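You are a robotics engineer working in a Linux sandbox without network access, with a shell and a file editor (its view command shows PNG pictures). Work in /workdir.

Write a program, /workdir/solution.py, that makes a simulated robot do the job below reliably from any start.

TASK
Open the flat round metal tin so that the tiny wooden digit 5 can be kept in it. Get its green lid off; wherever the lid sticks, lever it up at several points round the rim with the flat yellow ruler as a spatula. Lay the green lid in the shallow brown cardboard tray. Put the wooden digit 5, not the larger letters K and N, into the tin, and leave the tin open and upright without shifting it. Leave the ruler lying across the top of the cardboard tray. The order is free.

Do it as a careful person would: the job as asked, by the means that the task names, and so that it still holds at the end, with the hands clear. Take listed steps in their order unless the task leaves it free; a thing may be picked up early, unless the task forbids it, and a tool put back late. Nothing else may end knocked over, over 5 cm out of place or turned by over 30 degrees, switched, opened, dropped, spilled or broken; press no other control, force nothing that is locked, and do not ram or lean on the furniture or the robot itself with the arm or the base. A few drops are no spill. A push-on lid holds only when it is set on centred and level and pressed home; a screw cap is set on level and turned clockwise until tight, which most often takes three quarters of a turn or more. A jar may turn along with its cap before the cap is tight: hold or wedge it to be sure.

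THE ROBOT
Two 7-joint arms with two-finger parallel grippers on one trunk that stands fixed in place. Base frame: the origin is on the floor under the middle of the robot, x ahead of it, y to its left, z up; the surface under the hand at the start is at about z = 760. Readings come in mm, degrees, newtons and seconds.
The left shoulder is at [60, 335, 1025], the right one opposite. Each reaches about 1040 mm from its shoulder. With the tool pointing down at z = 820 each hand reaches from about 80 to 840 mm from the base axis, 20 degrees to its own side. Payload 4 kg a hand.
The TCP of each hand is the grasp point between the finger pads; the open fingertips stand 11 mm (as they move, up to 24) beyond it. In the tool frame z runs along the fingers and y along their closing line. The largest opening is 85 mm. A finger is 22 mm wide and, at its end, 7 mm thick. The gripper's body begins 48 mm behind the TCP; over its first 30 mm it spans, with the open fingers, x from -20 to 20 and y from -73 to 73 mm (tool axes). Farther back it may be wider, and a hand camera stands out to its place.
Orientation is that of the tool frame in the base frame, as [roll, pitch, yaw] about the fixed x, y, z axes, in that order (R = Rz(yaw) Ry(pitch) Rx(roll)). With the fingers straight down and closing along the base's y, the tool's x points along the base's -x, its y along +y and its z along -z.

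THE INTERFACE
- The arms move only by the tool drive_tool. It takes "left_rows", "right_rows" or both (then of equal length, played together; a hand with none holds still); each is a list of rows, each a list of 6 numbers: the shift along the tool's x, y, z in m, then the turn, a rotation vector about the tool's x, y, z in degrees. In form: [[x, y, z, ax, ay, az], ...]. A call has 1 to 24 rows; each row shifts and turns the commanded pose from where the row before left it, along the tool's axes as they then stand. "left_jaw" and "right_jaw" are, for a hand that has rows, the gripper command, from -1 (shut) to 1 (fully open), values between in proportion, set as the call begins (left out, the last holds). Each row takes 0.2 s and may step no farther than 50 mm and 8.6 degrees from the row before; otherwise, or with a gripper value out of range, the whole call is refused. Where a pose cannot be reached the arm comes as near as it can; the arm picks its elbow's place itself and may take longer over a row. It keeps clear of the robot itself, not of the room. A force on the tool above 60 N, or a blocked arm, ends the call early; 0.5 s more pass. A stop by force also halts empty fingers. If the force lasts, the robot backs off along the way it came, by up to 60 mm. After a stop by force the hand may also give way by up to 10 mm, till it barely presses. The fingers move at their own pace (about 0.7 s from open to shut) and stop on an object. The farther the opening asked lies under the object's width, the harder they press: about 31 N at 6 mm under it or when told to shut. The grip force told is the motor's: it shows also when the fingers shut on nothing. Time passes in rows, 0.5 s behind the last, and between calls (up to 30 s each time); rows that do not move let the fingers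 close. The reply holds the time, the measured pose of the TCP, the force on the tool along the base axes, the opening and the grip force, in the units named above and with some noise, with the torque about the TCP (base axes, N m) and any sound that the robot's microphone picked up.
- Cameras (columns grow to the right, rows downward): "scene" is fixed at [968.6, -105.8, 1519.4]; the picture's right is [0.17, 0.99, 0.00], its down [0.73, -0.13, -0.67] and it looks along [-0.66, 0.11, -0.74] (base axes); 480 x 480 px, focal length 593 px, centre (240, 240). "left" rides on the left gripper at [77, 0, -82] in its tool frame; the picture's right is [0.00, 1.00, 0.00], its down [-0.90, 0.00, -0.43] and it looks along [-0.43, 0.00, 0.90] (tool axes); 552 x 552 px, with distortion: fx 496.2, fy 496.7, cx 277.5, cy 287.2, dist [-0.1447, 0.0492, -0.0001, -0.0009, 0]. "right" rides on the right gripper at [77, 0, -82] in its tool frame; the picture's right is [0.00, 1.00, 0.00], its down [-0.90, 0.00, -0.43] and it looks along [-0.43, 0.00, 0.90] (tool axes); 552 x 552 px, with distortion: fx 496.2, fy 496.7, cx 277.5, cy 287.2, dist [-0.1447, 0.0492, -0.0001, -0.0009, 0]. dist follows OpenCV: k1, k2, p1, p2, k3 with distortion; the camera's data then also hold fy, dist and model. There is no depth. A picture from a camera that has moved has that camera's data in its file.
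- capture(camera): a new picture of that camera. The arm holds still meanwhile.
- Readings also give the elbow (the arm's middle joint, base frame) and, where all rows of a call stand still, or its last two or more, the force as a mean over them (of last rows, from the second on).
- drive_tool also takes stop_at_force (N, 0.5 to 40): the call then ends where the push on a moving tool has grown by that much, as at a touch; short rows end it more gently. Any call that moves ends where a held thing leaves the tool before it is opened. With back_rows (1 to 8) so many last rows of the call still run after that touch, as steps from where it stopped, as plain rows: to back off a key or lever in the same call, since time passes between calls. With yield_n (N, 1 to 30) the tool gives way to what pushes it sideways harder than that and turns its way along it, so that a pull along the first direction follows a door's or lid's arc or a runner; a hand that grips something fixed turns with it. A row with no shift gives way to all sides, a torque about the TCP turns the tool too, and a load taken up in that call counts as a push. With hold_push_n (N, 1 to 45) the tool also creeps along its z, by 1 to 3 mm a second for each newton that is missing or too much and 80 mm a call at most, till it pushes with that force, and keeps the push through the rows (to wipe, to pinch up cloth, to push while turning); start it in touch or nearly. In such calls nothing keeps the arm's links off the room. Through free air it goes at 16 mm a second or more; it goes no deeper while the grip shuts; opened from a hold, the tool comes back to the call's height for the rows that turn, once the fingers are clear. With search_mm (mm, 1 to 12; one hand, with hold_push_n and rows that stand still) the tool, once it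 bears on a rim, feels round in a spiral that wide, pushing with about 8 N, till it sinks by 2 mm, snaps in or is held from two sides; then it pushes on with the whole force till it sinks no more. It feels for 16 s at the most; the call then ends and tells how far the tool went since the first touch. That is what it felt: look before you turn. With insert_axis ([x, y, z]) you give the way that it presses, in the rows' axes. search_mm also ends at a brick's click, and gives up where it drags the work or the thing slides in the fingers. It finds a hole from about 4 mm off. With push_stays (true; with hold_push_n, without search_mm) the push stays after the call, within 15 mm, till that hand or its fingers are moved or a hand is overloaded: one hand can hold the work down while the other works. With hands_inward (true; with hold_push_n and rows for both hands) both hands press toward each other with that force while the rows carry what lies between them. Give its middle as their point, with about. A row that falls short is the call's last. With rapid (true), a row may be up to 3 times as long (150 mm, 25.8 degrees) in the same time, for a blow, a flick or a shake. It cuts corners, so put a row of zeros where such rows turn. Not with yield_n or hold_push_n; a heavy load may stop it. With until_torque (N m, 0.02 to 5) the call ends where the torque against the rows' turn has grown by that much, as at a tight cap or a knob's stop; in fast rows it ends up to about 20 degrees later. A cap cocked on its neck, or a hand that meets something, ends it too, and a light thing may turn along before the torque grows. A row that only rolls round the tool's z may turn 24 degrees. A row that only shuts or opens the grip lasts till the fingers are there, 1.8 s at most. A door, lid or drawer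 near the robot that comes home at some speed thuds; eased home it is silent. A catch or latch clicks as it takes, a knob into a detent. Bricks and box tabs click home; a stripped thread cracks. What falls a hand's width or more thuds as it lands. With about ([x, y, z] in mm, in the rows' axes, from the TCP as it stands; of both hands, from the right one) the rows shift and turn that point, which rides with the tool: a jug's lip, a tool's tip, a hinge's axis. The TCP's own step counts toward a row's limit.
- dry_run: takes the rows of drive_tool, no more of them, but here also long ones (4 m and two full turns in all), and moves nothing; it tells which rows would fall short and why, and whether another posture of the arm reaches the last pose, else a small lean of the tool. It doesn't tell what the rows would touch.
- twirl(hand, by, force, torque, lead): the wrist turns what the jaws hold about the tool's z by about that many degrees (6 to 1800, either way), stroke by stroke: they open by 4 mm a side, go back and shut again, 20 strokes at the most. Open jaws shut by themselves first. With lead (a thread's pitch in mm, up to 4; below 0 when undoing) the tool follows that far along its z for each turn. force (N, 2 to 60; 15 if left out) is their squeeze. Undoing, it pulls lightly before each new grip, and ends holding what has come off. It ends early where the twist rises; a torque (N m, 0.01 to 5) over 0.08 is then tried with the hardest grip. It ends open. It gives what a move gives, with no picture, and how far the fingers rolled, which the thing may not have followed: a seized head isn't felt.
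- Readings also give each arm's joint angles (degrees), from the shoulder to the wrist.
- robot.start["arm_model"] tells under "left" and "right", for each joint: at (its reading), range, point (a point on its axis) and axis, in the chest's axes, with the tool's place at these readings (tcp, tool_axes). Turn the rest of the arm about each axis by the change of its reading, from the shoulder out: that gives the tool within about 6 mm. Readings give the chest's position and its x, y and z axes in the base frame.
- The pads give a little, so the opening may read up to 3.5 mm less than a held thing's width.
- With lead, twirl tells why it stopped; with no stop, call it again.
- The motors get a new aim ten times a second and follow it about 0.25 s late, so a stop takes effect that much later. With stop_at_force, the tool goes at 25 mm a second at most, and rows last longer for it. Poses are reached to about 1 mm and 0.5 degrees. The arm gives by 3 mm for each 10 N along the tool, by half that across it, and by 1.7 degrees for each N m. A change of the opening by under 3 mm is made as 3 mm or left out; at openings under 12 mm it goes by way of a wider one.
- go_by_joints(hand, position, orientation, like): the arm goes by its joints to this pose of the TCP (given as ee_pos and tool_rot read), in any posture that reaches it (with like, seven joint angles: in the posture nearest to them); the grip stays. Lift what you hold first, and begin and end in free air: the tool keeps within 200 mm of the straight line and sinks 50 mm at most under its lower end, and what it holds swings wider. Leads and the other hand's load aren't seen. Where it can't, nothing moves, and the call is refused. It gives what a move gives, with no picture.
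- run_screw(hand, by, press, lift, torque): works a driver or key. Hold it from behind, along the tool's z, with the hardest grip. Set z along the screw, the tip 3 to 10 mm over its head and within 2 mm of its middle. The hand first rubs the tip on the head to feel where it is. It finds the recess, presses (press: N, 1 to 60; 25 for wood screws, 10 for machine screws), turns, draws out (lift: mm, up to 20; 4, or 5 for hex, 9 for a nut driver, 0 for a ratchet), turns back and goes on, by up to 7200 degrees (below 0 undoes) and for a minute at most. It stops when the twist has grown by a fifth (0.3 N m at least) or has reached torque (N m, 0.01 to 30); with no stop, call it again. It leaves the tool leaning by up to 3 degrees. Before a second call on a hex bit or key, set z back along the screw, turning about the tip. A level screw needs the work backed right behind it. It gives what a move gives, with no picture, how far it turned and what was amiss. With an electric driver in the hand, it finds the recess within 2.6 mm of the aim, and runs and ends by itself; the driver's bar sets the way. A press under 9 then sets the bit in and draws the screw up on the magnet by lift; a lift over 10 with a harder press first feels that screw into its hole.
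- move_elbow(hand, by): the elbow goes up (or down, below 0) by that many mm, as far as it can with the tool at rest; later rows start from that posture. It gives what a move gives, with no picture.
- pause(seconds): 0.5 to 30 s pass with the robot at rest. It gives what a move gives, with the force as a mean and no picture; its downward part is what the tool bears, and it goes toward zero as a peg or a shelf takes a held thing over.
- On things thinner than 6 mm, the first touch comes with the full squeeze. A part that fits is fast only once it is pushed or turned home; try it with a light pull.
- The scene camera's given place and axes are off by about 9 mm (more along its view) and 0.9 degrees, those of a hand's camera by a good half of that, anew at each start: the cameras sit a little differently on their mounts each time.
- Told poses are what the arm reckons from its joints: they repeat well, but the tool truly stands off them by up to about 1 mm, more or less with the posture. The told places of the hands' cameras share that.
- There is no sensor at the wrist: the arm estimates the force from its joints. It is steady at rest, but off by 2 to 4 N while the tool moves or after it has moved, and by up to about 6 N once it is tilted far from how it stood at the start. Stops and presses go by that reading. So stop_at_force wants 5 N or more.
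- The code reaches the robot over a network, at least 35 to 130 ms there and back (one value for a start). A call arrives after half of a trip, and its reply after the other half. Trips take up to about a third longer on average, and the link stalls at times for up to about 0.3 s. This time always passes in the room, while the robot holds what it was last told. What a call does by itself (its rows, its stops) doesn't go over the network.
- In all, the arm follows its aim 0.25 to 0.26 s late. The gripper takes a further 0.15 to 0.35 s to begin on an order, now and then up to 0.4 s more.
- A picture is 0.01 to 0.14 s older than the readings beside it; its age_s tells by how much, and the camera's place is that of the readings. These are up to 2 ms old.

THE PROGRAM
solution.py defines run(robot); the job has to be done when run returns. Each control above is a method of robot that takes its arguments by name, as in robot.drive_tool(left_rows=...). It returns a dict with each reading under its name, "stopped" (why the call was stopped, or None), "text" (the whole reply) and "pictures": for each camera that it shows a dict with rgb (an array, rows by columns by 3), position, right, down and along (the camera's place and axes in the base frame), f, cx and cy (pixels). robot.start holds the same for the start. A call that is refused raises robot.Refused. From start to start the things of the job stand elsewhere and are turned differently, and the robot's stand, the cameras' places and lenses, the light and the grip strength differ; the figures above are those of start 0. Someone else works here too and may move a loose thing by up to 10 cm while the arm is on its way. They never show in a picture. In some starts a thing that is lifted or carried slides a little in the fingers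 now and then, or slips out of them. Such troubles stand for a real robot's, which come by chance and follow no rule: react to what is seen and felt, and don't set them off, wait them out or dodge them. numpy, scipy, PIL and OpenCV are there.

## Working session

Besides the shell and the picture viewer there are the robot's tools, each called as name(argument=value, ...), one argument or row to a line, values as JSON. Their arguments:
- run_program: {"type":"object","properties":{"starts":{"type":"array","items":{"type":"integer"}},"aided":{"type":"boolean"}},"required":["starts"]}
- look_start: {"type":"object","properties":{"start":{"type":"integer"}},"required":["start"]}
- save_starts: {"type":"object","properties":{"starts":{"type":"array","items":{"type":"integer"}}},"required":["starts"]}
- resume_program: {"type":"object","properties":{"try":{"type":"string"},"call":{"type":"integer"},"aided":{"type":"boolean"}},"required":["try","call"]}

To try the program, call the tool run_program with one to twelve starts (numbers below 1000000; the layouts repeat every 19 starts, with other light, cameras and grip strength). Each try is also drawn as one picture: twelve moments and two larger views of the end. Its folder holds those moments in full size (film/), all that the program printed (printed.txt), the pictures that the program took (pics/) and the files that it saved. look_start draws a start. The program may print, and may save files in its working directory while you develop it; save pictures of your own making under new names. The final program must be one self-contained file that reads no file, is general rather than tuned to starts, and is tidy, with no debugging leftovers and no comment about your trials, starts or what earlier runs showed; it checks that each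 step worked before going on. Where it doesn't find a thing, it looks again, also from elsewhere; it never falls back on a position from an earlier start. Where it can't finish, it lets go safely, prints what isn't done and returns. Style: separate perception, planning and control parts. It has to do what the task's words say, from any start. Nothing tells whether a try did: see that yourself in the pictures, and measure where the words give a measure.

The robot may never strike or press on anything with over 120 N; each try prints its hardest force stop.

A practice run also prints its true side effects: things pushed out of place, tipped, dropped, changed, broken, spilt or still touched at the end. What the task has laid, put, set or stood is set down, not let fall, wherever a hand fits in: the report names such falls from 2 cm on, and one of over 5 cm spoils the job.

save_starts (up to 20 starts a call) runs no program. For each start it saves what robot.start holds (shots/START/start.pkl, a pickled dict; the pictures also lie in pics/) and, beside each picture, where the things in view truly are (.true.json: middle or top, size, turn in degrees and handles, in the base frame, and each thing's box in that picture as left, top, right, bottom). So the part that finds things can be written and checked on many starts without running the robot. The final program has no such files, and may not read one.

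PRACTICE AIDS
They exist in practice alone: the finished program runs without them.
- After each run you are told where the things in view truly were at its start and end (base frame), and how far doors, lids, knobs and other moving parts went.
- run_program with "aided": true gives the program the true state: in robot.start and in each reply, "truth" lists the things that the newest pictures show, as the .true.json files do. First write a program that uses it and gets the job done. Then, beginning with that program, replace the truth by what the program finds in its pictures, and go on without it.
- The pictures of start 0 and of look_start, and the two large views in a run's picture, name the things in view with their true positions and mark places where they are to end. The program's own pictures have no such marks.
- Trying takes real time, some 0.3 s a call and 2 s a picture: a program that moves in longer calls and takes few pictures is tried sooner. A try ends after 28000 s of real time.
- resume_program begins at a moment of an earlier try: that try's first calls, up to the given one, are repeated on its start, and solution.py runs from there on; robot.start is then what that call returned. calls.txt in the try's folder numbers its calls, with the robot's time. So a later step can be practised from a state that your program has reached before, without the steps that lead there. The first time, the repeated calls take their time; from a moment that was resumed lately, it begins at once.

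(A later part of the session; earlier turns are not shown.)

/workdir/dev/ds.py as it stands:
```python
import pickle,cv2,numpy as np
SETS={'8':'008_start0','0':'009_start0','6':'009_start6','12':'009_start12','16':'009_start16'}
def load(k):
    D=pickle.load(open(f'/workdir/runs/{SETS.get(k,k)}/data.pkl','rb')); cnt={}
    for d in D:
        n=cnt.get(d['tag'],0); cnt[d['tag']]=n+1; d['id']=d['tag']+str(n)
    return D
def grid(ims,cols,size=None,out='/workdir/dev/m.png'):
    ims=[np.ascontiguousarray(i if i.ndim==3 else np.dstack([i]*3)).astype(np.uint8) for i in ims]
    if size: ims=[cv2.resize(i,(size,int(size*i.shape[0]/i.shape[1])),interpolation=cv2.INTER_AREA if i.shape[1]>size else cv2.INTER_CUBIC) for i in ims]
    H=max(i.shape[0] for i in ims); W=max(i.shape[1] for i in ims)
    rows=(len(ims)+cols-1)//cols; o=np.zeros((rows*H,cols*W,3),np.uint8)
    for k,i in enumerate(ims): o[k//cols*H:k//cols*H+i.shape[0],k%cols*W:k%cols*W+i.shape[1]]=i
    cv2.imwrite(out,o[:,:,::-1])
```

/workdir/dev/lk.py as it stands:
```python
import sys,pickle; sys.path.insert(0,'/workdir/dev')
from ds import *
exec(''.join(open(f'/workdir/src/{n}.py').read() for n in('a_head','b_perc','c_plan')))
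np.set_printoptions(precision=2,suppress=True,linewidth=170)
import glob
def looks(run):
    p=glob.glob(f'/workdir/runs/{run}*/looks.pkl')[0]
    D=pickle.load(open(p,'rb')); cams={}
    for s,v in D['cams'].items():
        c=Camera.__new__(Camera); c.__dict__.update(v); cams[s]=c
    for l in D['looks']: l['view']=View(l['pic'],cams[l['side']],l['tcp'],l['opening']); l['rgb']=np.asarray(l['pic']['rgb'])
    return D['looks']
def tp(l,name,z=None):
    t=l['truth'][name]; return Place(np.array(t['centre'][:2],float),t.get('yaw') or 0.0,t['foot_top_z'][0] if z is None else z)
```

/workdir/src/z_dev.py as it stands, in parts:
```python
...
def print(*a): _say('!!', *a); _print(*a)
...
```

```bash
cd /workdir && sed -E 's/ j=\[[^]]*\]//' runs/012_start21/log.txt | sed -n '38,150p' | cut -c1-210; grep -m1 'held thing left' -r runs/012_start21/ --include=*.txt | cut -c1-600
```

```text
    find_tray P(423.2,-191.0,yaw 124.6,z 760.0)  box lid=[423.0, -192.0],-56.0,t0,z[760.0, 785.0]
    find_ruler P(354.8,211.3,yaw 110.1,z 760.0)  ruler=[355.0, 211.0],-70.0,t0,z[760.0, 763.0]
    find_digit P(513.8,208.4,yaw 118.0,z 760.0) [(0.97, [514.0, 208.0]), (0.96, [514.0, 209.0]), (0.76, [590.0, -284.0]), (0.72, [576.0, 16.0]), (0.7, [587.0, -64.0]), (0.69, [636.0, -62.0])] wooden digit five=
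    plan_lever_points (85.0,150.0,215.0)  
    plan_lever_grip (Grip(side='left', along=-111.0, turn=0.0),(85.0,150.0,215.0))  
 35 t=52 close_in l n=12 p=[392.5, 106.8, 885.2] yaw=-69.9 F=[1.7, -0.2, 0.3] w=85.1 g=0.0  
 36 t=54 close_in l n=3 p=[392.5, 106.8, 885.1] yaw=-69.9 F=[1.4, 0.0, -0.1] w=40.7 g=0.0  
 37 look #16
    track_ruler P(354.6,211.0,yaw 110.1,z 760.0)  ruler=[355.0, 211.0],-70.0,t0,z[760.0, 763.0]
 38 t=55 close_in l n=3 p=[392.4, 106.0, 820.9] yaw=-69.9 F=[0.2, 0.7, 1.6] w=40.7 g=0.1  
 39 t=57 close_in l n=6 p=[392.5, 107.5, 795.7] yaw=-69.9 F=[-0.5, 1.6, 3.2] w=40.7 g=0.0  
 40 look #17
    track_ruler P(354.6,211.4,yaw 110.0,z 760.0)  ruler=[355.0, 211.0],-70.0,t0,z[760.0, 763.0]
 41 t=58 pinch l n=3 p=[392.2, 106.8, 788.4] yaw=-69.9 F=[-0.1, 1.5, 2.7] w=40.7 g=0.0  
 42 t=59 pinch l n=2 p=[393.0, 107.5, 787.4] yaw=-69.9 F=[-0.7, 0.6, 2.2] w=40.7 g=0.1  
 43 t=62 pinch l n=10 p=[393.6, 107.1, 782.4] yaw=-69.9 F=[-0.6, 1.7, 2.2] w=40.7 g=0.3 stopped in row 9 (left hand): the force on the tool changed by as much 
 44 t=63 pinch l n=2 p=[393.8, 107.0, 782.4] yaw=-69.9 F=[-0.4, 1.8, 1.7] w=40.7 g=0.2  
 45 t=65 pinch l n=3 p=[393.6, 107.1, 783.1] yaw=-69.8 F=[-0.8, 1.7, 5.1] w=34.0 g=20.1  
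 46 t=66 pinch l n=4 p=[393.4, 106.9, 786.5] yaw=-69.9 F=[0.5, 2.2, -1.6] w=34.0 g=20.6  
 47 t=68 pinch l n=8 p=[392.8, 107.1, 814.5] yaw=-69.8 F=[0.2, 2.7, -0.1] w=27.4 g=0.1 stopped in row 7 (left hand): the held thing left the tool; the comman 
!! Trouble: the load has left the fingers
 48 t=69 withdraw l n=5 p=[392.8, 107.2, 826.8] yaw=-69.8 F=[-1.6, 0.6, 0.6] w=27.4 g=0.1  
 49 t=71 withdraw l n=3 p=[393.2, 107.5, 845.1] yaw=-69.9 F=[-0.6, 0.9, 0.3] w=27.4 g=0.1  
 50 t=73 look_from l n=9 p=[387.1, 197.0, 960.2] yaw=-22.6 F=[0.1, 0.7, -0.3] w=27.4 g=0.0  
 51 t=75 look_from l n=3 p=[387.1, 196.7, 960.1] yaw=-22.7 F=[0.0, 0.8, -0.2] w=85.1 g=0.0  
 52 look #18
    find_ruler P(355.0,211.4,yaw 110.3,z 760.0)  ruler=[355.0, 211.0],-70.0,t0,z[760.0, 763.0]
    plan_lever_points (85.0,150.0,215.0)  
    plan_lever_grip (Grip(side='left', along=-111.0, turn=0.0),(85.0,150.0,215.0))  
 53 t=78 close_in l n=8 p=[394.0, 107.0, 884.7] yaw=-69.7 F=[0.5, 3.1, 0.8] w=85.1 g=0.0  
 54 t=80 close_in l n=3 p=[394.0, 107.2, 884.8] yaw=-69.7 F=[0.5, 2.9, 0.7] w=41.1 g=0.0  
 55 look #19
    track_ruler P(354.6,211.1,yaw 110.4,z 760.0)  ruler=[355.0, 211.0],-70.0,t0,z[760.0, 763.0]
 56 t=81 close_in l n=3 p=[393.0, 107.3, 821.2] yaw=-69.7 F=[-0.3, 2.9, 2.4] w=41.1 g=0.0  
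 57 t=83 close_in l n=7 p=[393.7, 106.8, 795.9] yaw=-69.7 F=[-0.1, 0.7, 3.5] w=41.1 g=0.0  
 58 look #20
    track_ruler P(354.8,211.5,yaw 110.3,z 760.0)  ruler=[355.0, 211.0],-70.0,t0,z[760.0, 763.0]
 59 t=84 pinch l n=3 p=[393.1, 107.1, 787.1] yaw=-69.7 F=[-1.1, 0.1, 3.9] w=41.1 g=0.0  
 60 t=87 pinch l n=10 p=[392.9, 107.5, 782.3] yaw=-69.7 F=[-1.6, 1.4, 3.9] w=41.4 g=0.1 stopped in row 10 (left hand): the force on the tool changed by as muc 
 61 t=88 pinch l n=2 p=[393.1, 107.4, 782.4] yaw=-69.7 F=[-1.6, 1.3, 3.3] w=41.4 g=0.3  
 62 t=90 pinch l n=3 p=[393.3, 107.4, 783.2] yaw=-69.7 F=[0.4, 0.9, 3.3] w=34.0 g=20.3  
 63 t=92 pinch l n=4 p=[392.9, 107.6, 786.4] yaw=-69.7 F=[1.2, 0.9, 0.6] w=34.0 g=20.4  
 64 t=94 pinch l n=8 p=[392.7, 107.2, 818.4] yaw=-69.7 F=[1.1, 1.2, -0.6] w=34.0 g=20.4  
 65 t=95 carry l n=2 p=[393.2, 108.0, 818.0] yaw=-69.7 F=[0.2, 1.0, -1.0] w=34.0 g=20.5  
 66 t=98 carry l n=14 p=[478.0, 139.1, 818.6] yaw=-94.9 F=[0.3, 0.9, 1.1] w=34.0 g=20.5  
 67 look #21
    track_lid P(470.2,50.0,yaw 0.0,z 771.0)  tin lid=[470.0, 50.0],90.0,t0,z[771.0, 780.0]
    find_ruler_tip [-44.    0.2 -20.3]  ruler=[488.0, 249.0],-95.0,t4,z[774.0, 801.0]
 68 t=101 lever_lid l n=11 p=[477.8, 138.3, 801.2] yaw=-94.9 F=[0.3, 2.2, 1.9] w=34.0 g=20.0  
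 69 t=102 lever_lid l n=3 p=[478.2, 132.4, 793.9] yaw=-95.1 F=[-0.1, 2.0, 2.1] w=34.0 g=20.4  
 70 t=103 lever_lid l n=2 p=[476.7, 132.4, 795.0] yaw=-95.1 F=[1.2, 2.7, 1.1] w=34.0 g=19.2  
 71 t=104 lever_lid l n=2 p=[478.1, 132.5, 793.2] yaw=-95.2 F=[-0.1, 2.0, 1.0] w=34.0 g=19.4  
 72 t=105 lever_lid l n=2 p=[477.8, 132.8, 795.0] yaw=-94.7 F=[-0.2, 1.9, 0.0] w=34.0 g=20.3  
 73 look #22
    track_lid P(470.1,50.2,yaw 0.0,z 771.0)  tin lid=[470.0, 50.0],90.0,t0,z[771.0, 780.0]
    find_ruler_tip [-44.1   0.1 -19.8]  ruler=[488.0, 246.0],-95.0,t4,z[768.0, 791.0]
 74 t=107 prise l n=3 p=[476.5, 126.4, 793.5] yaw=-95.1 F=[0.6, 2.2, 2.2] w=34.0 g=19.6  
 75 t=108 prise l n=2 p=[476.5, 126.5, 793.4] yaw=-95.1 F=[0.5, 2.4, 2.1] w=34.0 g=19.6  
 76 t=109 prise l n=5 p=[477.0, 121.5, 792.5] yaw=-95.1 F=[0.2, 3.3, 0.4] w=34.0 g=20.5  
 77 t=111 prise l n=5 p=[475.8, 123.3, 797.7] yaw=-94.7 F=[0.5, 0.7, 0.9] w=34.0 g=20.6  
 78 look #23 tin lid=[470.0, 46.0],91.0,t0,z[771.0, 780.0] needle tin=[470.0, 46.0],91.0,t0,z[760.0, 775.0] ruler=[486.0, 235.0],-95.0,t3,z[760.0, 779.0]
 79 t=114 prise l n=12 p=[478.3, 134.1, 792.8] yaw=-94.8 F=[0.8, -0.3, 1.0] w=34.0 g=20.0  
 80 t=120 lever_lid l n=24 p=[392.4, 95.1, 801.0] yaw=-30.3 F=[1.2, 3.3, 1.2] w=34.0 g=20.0  
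 81 t=121 lever_lid l n=3 p=[398.6, 91.6, 793.5] yaw=-29.8 F=[-1.3, 2.9, 2.9] w=34.0 g=20.3  
 82 look #24
    track_lid P(469.7,45.6,yaw 0.0,z 771.0)  tin lid=[470.0, 46.0],91.0,t0,z[771.0, 780.0]
    find_ruler_tip [-43.1   0.2 -18.6]  ruler=[300.0, 149.0],-30.0,t1,z[769.0, 773.0]
 83 t=122 prise l n=3 p=[403.7, 84.1, 792.3] yaw=-29.8 F=[-1.0, 3.6, 1.5] w=34.0 g=19.9  
 84 t=124 prise l n=5 p=[408.6, 81.0, 791.2] yaw=-30.3 F=[-1.8, 2.7, 0.6] w=34.0 g=20.4  
 85 t=125 prise l n=5 p=[408.1, 81.2, 797.1] yaw=-29.9 F=[0.8, 1.1, 1.1] w=34.0 g=20.0  
 86 look #25 tin lid=[472.0, 45.0],92.0,t9,z[766.0, 791.0] needle tin=[471.0, 45.0],91.0,t0,z[760.0, 775.0] ruler=[311.0, 138.0],-30.0,t3,z[758.0, 778.0]
 87 t=128 prise l n=12 p=[397.1, 87.7, 791.3] yaw=-29.9 F=[1.5, 2.0, 1.1] w=34.0 g=20.0  
 88 t=134 lever_lid l n=24 p=[397.9, -4.1, 799.4] yaw=34.7 F=[-0.4, 2.7, 1.3] w=34.0 g=20.4  
 89 t=135 lever_lid l n=3 p=[401.6, -0.5, 792.1] yaw=35.2 F=[-0.2, 1.2, 2.6] w=34.0 g=20.3  
 90 t=136 lever_lid l n=2 p=[402.4, -1.9, 792.8] yaw=35.2 F=[-1.5, 1.6, 2.1] w=34.0 g=20.0  
 91 t=137 lever_lid l n=2 p=[402.4, -1.7, 792.8] yaw=34.6 F=[-0.6, 1.8, 1.4] w=34.0 g=20.3  
 92 t=138 lever_lid l n=2 p=[402.0, -0.8, 792.5] yaw=35.2 F=[-0.9, 1.4, 0.7] w=34.0 g=20.1  
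 93 look #26
    track_lid P(469.9,45.8,yaw -0.0,z 771.0)  tin lid=[470.0, 46.0],91.0,t0,z[771.0, 780.0]
    find_ruler_tip [-43.6   0.3 -18.5]  ruler=[309.0, -66.0],35.0,t1,z[767.0, 771.0]
 94 t=139 prise l n=3 p=[407.4, 1.9, 791.2] yaw=35.2 F=[-1.3, 0.6, 0.1] w=34.0 g=20.4  
 95 t=140 prise l n=2 p=[407.6, 2.0, 792.2] yaw=34.7 F=[-1.0, 2.5, -0.7] w=34.0 g=20.2  
 96 t=141 prise l n=2 p=[406.8, 2.9, 792.2] yaw=35.1 F=[-0.4, 1.3, -0.4] w=34.0 g=20.4  
 97 t=142 prise l n=2 p=[406.8, 1.2, 792.0] yaw=35.2 F=[0.1, 1.1, -0.5] w=34.0 g=20.5  
 98 t=144 prise l n=6 p=[412.2, 6.3, 791.7] yaw=34.7 F=[-0.6, 0.3, 1.3] w=34.0 g=20.0  
 99 t=146 prise l n=5 p=[410.2, 4.1, 796.4] yaw=35.1 F=[0.5, 1.8, 0.0] w=34.0 g=20.0  
100 look #27 tin lid=[474.0, 48.0],91.0,t0,z[771.0, 780.0] needle tin=[474.0, 48.0],91.0,t0,z[760.0, 775.0] ruler=[318.0, -60.0],35.0,t3,z[759.0, 777.0]
101 t=149 prise l n=12 p=[400.9, -2.6, 792.0] yaw=34.9 F=[1.1, 3.3, 0.4] w=34.0 g=20.4  
102 t=150 carry l n=6 p=[401.1, -2.0, 812.8] yaw=34.9 F=[0.2, 1.8, 0.1] w=26.6 g=0.1 stopped in row 5 (left hand): the held thing left the tool; the comman 
!! Trouble: the load has left the fingers
103 t=152 withdraw l n=5 p=[401.0, -1.8, 825.1] yaw=34.9 F=[-0.8, 1.0, -1.2] w=26.6 g=0.1  
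104 t=153 withdraw l n=3 p=[401.1, -2.0, 845.0] yaw=34.9 F=[0.6, 2.3, 0.2] w=26.6 g=0.1  
    plan_lid_transfer (Grip(side='right', along=0.0, turn=210),P(409.0,-170.4,yaw 124.6,z 764.0),-145.36376629720056)  
105 t=156 park l n=14 p=[450.0, 480.1, 959.3] yaw=-50.1 F=[-0.6, 0.6, 1.2] w=26.6 g=0.2  
106 t=160 close_in r n=14 p=[470.3, 47.2, 863.8] yaw=30.1 F=[0.1, 0.2, 0.9] w=85.1 g=0.0  
107 t=161 close_in r n=3 p=[471.1, 46.3, 863.7] yaw=30.1 F=[-0.6, 1.4, 0.6] w=79.9 g=0.0  
108 look #28
    track_lid P(473.8,48.7,yaw -0.0,z 771.0)  tin lid=[474.0, 48.0],91.0,t0,z[771.0, 780.0]
109 t=162 close_in r n=2 p=[472.9, 48.4, 828.6] yaw=29.6 F=[-1.0, 0.9, -0.6] w=80.3 g=0.1  
110 t=164 close_in r n=7 p=[474.7, 49.1, 802.5] yaw=30.1 F=[0.4, 0.4, 1.2] w=80.3 g=0.0  
111 look #29
    track_lid P(473.4,48.6,yaw -0.0,z 771.0)  tin lid=[474.0, 48.0],91.0,t0,z[771.0, 780.0]
112 t=166 move_lid r n=2 p=[473.1, 48.8, 799.0] yaw=30.1 F=[-0.4, 0.9, 1.7] w=79.9 g=0.1  
113 t=166 move_lid r n=2 p=[473.3, 49.1, 800.2] yaw=30.1 F=[-0.8, 0.8, 0.1] w=80.3 g=0.0  
114 t=168 move_lid r n=2 p=[474.0, 48.1, 799.0] yaw=30.1 F=[-1.1, -0.6, 0.5] w=80.3 g=0.1  
115 t=168 move_lid r n=2 p=[472.6, 48.3, 799.2] yaw=30.1 F=[-0.3, -0.2, 0.9] w=80.3 g=0.1  
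116 t=170 move_lid r n=3 p=[473.0, 48.8, 789.7] yaw=29.6 F=[-1.6, 0.3, 1.6] w=79.9 g=0.2  
117 t=172 move_lid r n=3 p=[473.2, 48.6, 789.9] yaw=29.6 F=[-1.5, 0.8, 1.2] w=65.9 g=20.4  
118 t=174 move_lid r n=7 p=[473.9, 48.9, 797.6] yaw=29.6 F=[-0.5, 0.7, -0.1] w=65.9 g=20.3  
119 t=176 carry r n=3 p=[473.5, 48.4, 811.8] yaw=29.6 F=[0.1, 0.7, -1.7] w=65.9 g=20.1  
120 t=177 carry r n=4 p=[431.6, 24.7, 813.5] yaw=30.0 F=[0.4, 0.6, 1.8] w=65.9 g=20.0  
121 look #30
    find_open_tin P(473.6,48.7,yaw 0.0,z 760.0)  needle tin=[474.0, 48.0],91.0,t0,z[760.0, 775.0]
runs/012_start21/log.txt: 47 t=68 pinch l n=8 p=[392.8, 107.1, 814.5] yaw=-69.8 F=[0.2, 2.7, -0.1] w=27.4 g=0.1 j=[32, 32, -2, 113, 3, 35, 33] stopped in row 7 (left hand): the held thing left the tool; the comman 
```

```bash
cd /workdir && sed -E 's/ j=\[[^]]*\]//' runs/012_start29/log.txt | grep -vE 'look #[0-9]*$' | sed -n '108,175p' | cut -c1-200; echo; sed -E 's/ j=\[[^]]*\]//' runs/012_start22/log.txt | grep -B7 -m1 'did not come down' | cut -c1-200; grep -vE '^ *[0-9]+ t=' runs/012_start25/log.txt | tail -32 | cut -c1-200
```

```text
106 t=147 prise l n=2 p=[453.1, 38.4, 793.8] yaw=-30.3 F=[-0.6, 0.5, 0.4] w=34.0 g=36.5  
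107 t=148 prise l n=2 p=[453.5, 38.4, 793.9] yaw=-29.7 F=[-0.6, -0.2, 0.3] w=34.0 g=36.5  
108 t=149 prise l n=2 p=[453.0, 39.5, 794.1] yaw=-30.3 F=[0.2, 0.0, 0.8] w=34.0 g=36.2  
109 t=151 prise l n=6 p=[458.0, 35.6, 793.6] yaw=-29.8 F=[0.1, 0.2, 0.1] w=34.0 g=36.6  
110 t=152 prise l n=5 p=[457.2, 36.7, 798.1] yaw=-29.8 F=[-0.2, -0.2, -0.9] w=34.0 g=36.5  
111 look #29 tin lid=[521.0, 0.0],89.0,t8,z[767.0, 789.0] needle tin=[520.0, 0.0],90.0,t0,z[760.0, 775.0] ruler=[360.0, 92.0],150.0,t7,z[771.0, 804.0]
112 t=155 prise l n=11 p=[446.7, 42.4, 793.7] yaw=-30.3 F=[2.3, -0.9, 0.5] w=34.0 g=36.1  
113 t=160 lever_lid l n=24 p=[447.0, -50.1, 801.5] yaw=35.0 F=[-0.6, 0.3, -0.2] w=34.0 g=36.0  
114 t=162 lever_lid l n=3 p=[452.5, -46.7, 794.3] yaw=35.4 F=[-1.1, -0.1, 0.6] w=34.0 g=36.8  
115 t=163 lever_lid l n=2 p=[451.5, -46.9, 794.5] yaw=34.9 F=[-0.1, -0.2, 0.2] w=34.0 g=36.6  
116 t=164 lever_lid l n=2 p=[452.5, -46.9, 794.1] yaw=35.0 F=[-0.2, -0.1, 0.6] w=34.0 g=36.2  
117 t=164 lever_lid l n=2 p=[451.3, -47.1, 794.3] yaw=34.8 F=[0.5, 0.1, 0.9] w=34.0 g=36.6  
    track_lid P(519.4,-0.8,yaw -0.0,z 771.0)  tin lid=[522.0, 0.0],90.0,t6,z[768.0, 787.0]
    find_ruler_tip [-44.4   0.2 -20.3]  ruler=[359.0, -111.0],-145.0,t9,z[765.0, 812.0]
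119 t=166 prise l n=3 p=[456.2, -45.2, 794.1] yaw=34.9 F=[-1.2, -1.0, 0.5] w=34.0 g=37.3  
120 t=167 prise l n=5 p=[460.8, -41.5, 793.6] yaw=34.9 F=[-1.1, -0.7, 0.0] w=34.0 g=36.8  
121 t=169 prise l n=5 p=[459.9, -42.6, 798.3] yaw=35.2 F=[0.6, 0.6, -0.4] w=34.0 g=36.6  
122 look #31 tin lid=[522.0, 0.0],90.0,t6,z[768.0, 788.0] needle tin=[520.0, 0.0],90.0,t0,z[760.0, 775.0] ruler=[368.0, -107.0],-145.0,t7,z[771.0, 803.0]
123 t=172 prise l n=12 p=[449.5, -49.0, 793.5] yaw=35.1 F=[0.8, 0.8, 0.0] w=34.0 g=36.5  
124 t=174 carry l n=6 p=[449.2, -49.1, 818.6] yaw=35.2 F=[0.4, -0.1, -0.9] w=34.0 g=36.6  
125 t=178 carry l n=24 p=[437.6, -7.4, 818.1] yaw=84.9 F=[-0.1, -1.3, 0.3] w=25.3 g=0.2 stopped in row 16 (left hand): the held thing left the tool; the comma 
!! Trouble: the load has left the fingers
126 t=179 withdraw l n=5 p=[437.6, -7.1, 829.7] yaw=84.9 F=[-0.1, 0.1, -0.9] w=26.9 g=0.1  
127 t=180 withdraw l n=2 p=[437.8, -6.9, 845.6] yaw=84.9 F=[-0.3, -0.2, 0.0] w=26.9 g=0.0  
    plan_lid_transfer (Grip(side='right', along=0.0, turn=150),P(504.2,-181.5,yaw 66.4,z 764.0),-203.58842966063753)  
128 t=185 park l n=20 p=[449.8, 479.6, 959.7] yaw=-49.9 F=[0.1, -0.8, 0.8] w=26.9 g=0.1  
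129 t=188 close_in r n=13 p=[520.0, -0.9, 864.7] yaw=-29.9 F=[0.1, -0.5, 2.0] w=85.1 g=0.1  
130 t=190 close_in r n=3 p=[520.0, -0.8, 864.6] yaw=-29.9 F=[0.2, -0.6, 1.9] w=80.5 g=0.0  
    track_lid None  tin lid=[522.0, 0.0],90.0,t6,z[768.0, 787.0]
!! Trouble: the lid is not where it was
132 t=192 look_from r n=11 p=[548.7, 20.5, 959.7] yaw=35.9 F=[-0.8, -1.2, -0.8] w=80.5 g=0.1  
    find_lid P(520.0,-1.8,yaw -0.0,z 764.0)  tin lid=[522.0, 0.0],90.0,t6,z[768.0, 787.0]
    find_lid P(520.9,-0.3,yaw -0.0,z 771.0)  tin lid=[522.0, 0.0],90.0,t6,z[768.0, 787.0]
    plan_lid_transfer (Grip(side='right', along=0.0, turn=150),P(504.2,-181.5,yaw 66.4,z 764.0),-203.58842966063753)  
134 t=195 close_in r n=11 p=[520.4, 0.1, 865.2] yaw=-29.9 F=[0.4, -0.9, 0.2] w=80.5 g=0.2  
135 t=196 close_in r n=3 p=[520.4, 0.1, 865.3] yaw=-29.8 F=[0.5, -0.9, 0.3] w=80.5 g=0.1  
    track_lid None  tin lid=[522.0, 0.0],90.0,t6,z[768.0, 787.0]
!! Trouble: the lid is not where it was
137 t=200 look_from r n=11 p=[550.2, 20.5, 958.9] yaw=35.8 F=[-0.8, -1.0, -0.8] w=80.5 g=0.0  
    find_lid P(520.3,-1.7,yaw -0.0,z 764.0)  tin lid=[522.0, 0.0],90.0,t6,z[768.0, 787.0]
    find_lid P(521.2,-0.2,yaw -0.0,z 771.0)  tin lid=[522.0, 0.0],90.0,t6,z[768.0, 787.0]
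    plan_lid_transfer (Grip(side='right', along=0.0, turn=150),P(504.2,-181.5,yaw 66.4,z 764.0),-203.58842966063756)  
139 t=203 close_in r n=11 p=[520.4, 0.1, 865.3] yaw=-29.9 F=[-1.3, -0.2, 1.3] w=80.5 g=0.0  
140 t=204 close_in r n=3 p=[520.6, 0.1, 865.6] yaw=-29.9 F=[-1.3, -0.1, 1.3] w=80.5 g=0.1  
    track_lid None  tin lid=[522.0, 0.0],90.0,t6,z[768.0, 787.0]
!! Trouble: the lid is not where it was
142 t=207 look_from r n=11 p=[458.7, -100.0, 959.7] yaw=30.6 F=[-0.8, 0.4, 0.9] w=80.5 g=0.1  
    find_ruler P(414.9,-142.6,yaw 81.0,z 760.0)  ruler=[421.0, -145.0],-97.0,t17,z[760.0, 798.0]
    plan_ruler_transfer (Grip(side='left', along=60, turn=0.0),P(494.2,-204.4,yaw 156.4,z 785.0))  
144 t=210 park r n=10 p=[448.4, -480.2, 961.2] yaw=49.8 F=[-0.3, -0.6, 0.6] w=80.5 g=0.2  
145 t=213 close_in l n=14 p=[424.4, -83.5, 883.1] yaw=-99.0 F=[-0.3, 1.3, 0.2] w=26.9 g=0.0  
146 t=215 close_in l n=3 p=[424.3, -83.0, 883.0] yaw=-99.0 F=[-0.6, 0.6, 0.2] w=40.7 g=0.0  
    track_ruler None  ruler=[421.0, -145.0],-97.0,t17,z[760.0, 798.0]
!! Trouble: the ruler is not where it was
148 t=217 look_from l n=9 p=[436.1, -171.5, 959.0] yaw=-53.3 F=[-0.4, 0.3, 1.3] w=40.7 g=0.1  
149 t=219 look_from l n=3 p=[436.1, -171.4, 959.4] yaw=-53.3 F=[-0.3, 0.1, 1.1] w=85.1 g=0.0  
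    find_ruler P(414.7,-152.9,yaw 81.0,z 760.0)  ruler=[421.0, -145.0],-97.0,t17,z[760.0, 798.0]
    plan_ruler_transfer (Grip(side='left', along=90, turn=0.0),P(494.2,-204.4,yaw 156.4,z 785.0))  
151 t=222 close_in l n=9 p=[428.7, -64.0, 885.0] yaw=-98.7 F=[-0.7, -0.6, 0.2] w=85.1 g=0.1  
152 t=224 close_in l n=3 p=[428.7, -64.1, 884.9] yaw=-99.1 F=[-0.5, -0.6, 0.1] w=40.7 g=0.0  
    track_ruler P(420.1,-141.9,yaw 82.0,z 760.0)  ruler=[421.0, -145.0],-97.0,t17,z[760.0, 798.0]
154 t=226 close_in l n=3 p=[432.8, -52.2, 820.6] yaw=-97.8 F=[0.1, -0.9, 0.5] w=40.7 g=0.2  
155 t=227 close_in l n=6 p=[432.8, -52.6, 796.4] yaw=-97.8 F=[0.8, 0.2, 0.8] w=40.7 g=0.1  
    track_ruler None  ruler=[421.0, -145.0],-97.0,t17,z[760.0, 798.0]
!! Trouble: the ruler is not where it was
157 t=229 withdraw l n=5 p=[432.1, -53.2, 808.5] yaw=-97.8 F=[1.0, 0.3, -0.6] w=40.7 g=0.1  
158 t=230 withdraw l n=4 p=[432.6, -52.5, 845.1] yaw=-97.8 F=[0.1, 0.4, -1.1] w=40.7 g=0.1  
159 t=233 look_from l n=8 p=[435.7, -182.6, 960.1] yaw=-54.0 F=[-0.8, 1.1, -0.4] w=40.7 g=0.0  

    track_ruler P(427.8,144.4,yaw 173.8,z 760.0)  ruler=[428.0, 145.0],174.0,t0,z[760.0, 763.0]
160 t=228 close_in r n=3 p=[428.1, 144.2, 820.4] yaw=-6.1 F=[0.5, -0.9, 0.1] w=40.7 g=0.0  
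161 t=230 close_in r n=6 p=[427.5, 144.5, 796.5] yaw=-6.0 F=[-0.4, -0.1, 1.0] w=40.7 g=0.1  
162 look #34
    track_ruler P(427.8,144.8,yaw 173.9,z 760.0)  ruler=[428.0, 145.0],174.0,t0,z[760.0, 763.0]
163 t=231 pinch r n=3 p=[427.7, 144.6, 787.3] yaw=-6.5 F=[-0.3, -1.1, 0.0] w=40.7 g=0.0  
164 t=233 pinch r n=10 p=[427.7, 144.8, 781.3] yaw=-6.5 F=[-1.5, -3.3, 3.7] w=40.7 g=0.7  
!! Trouble: the fingertips did not come down beside the ruler
!! Trouble: the load has left the fingers
264 look #49
    find_ruler None  ruler=[359.0, -112.0],-28.0,t0,z[785.0, 788.0]
266 look #50
    find_ruler None  ruler=[359.0, -112.0],-28.0,t0,z[785.0, 788.0]
269 look #51
    find_ruler P(340.9,-90.1,yaw 151.7,z 760.0)  ruler=[359.0, -112.0],-28.0,t0,z[785.0, 788.0]
    plan_ruler_transfer (Grip(side='left', along=30, turn=0.0),P(367.8,-163.3,yaw 151.6,z 785.0))  
272 look #52
    track_ruler None  ruler=[359.0, -112.0],-28.0,t0,z[785.0, 788.0]
!! Trouble: the ruler is not where it was
275 look #53
    find_ruler None  ruler=[359.0, -112.0],-28.0,t0,z[785.0, 788.0]
277 look #54
    find_ruler None  ruler=[359.0, -112.0],-28.0,t0,z[785.0, 788.0]
280 look #55
    find_ruler P(343.1,-95.4,yaw 151.8,z 760.0)  ruler=[359.0, -112.0],-28.0,t0,z[785.0, 788.0]
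    plan_ruler_transfer (Grip(side='left', along=60, turn=0.0),P(367.8,-163.3,yaw 151.6,z 785.0))  
283 look #56
    track_ruler None  ruler=[359.0, -112.0],-28.0,t0,z[785.0, 788.0]
!! Trouble: the ruler is not where it was
286 look #57
    find_ruler None  ruler=[359.0, -112.0],-28.0,t0,z[785.0, 788.0]
288 look #58
    find_ruler None  ruler=[359.0, -112.0],-28.0,t0,z[785.0, 788.0]
291 look #59
    find_ruler P(342.7,-94.9,yaw 151.7,z 760.0)  ruler=[359.0, -112.0],-28.0,t0,z[785.0, 788.0]
    plan_ruler_transfer (Grip(side='left', along=60, turn=0.0),P(367.8,-163.3,yaw 151.6,z 785.0))  
294 look #60
    track_ruler None  ruler=[359.0, -112.0],-28.0,t0,z[785.0, 788.0]
!! Trouble: the ruler is not where it was
!! Not done: laying the ruler across the tray.
```

```bash
cd /workdir && python3 - <<'E'
exec(open('/workdir/dev/lk.py').read())
A=looks('012_start29'); B=looks('012_start25'); C=looks('012_start24')
print(len(A),len(B),len(C))
grid([A[i]['rgb'] for i in (33,34,35,41,42)]+[B[i]['rgb'] for i in (55,56)]+[C[i]['rgb'] for i in (58,59)],3,500)
E
```

```text
52 61 61
```

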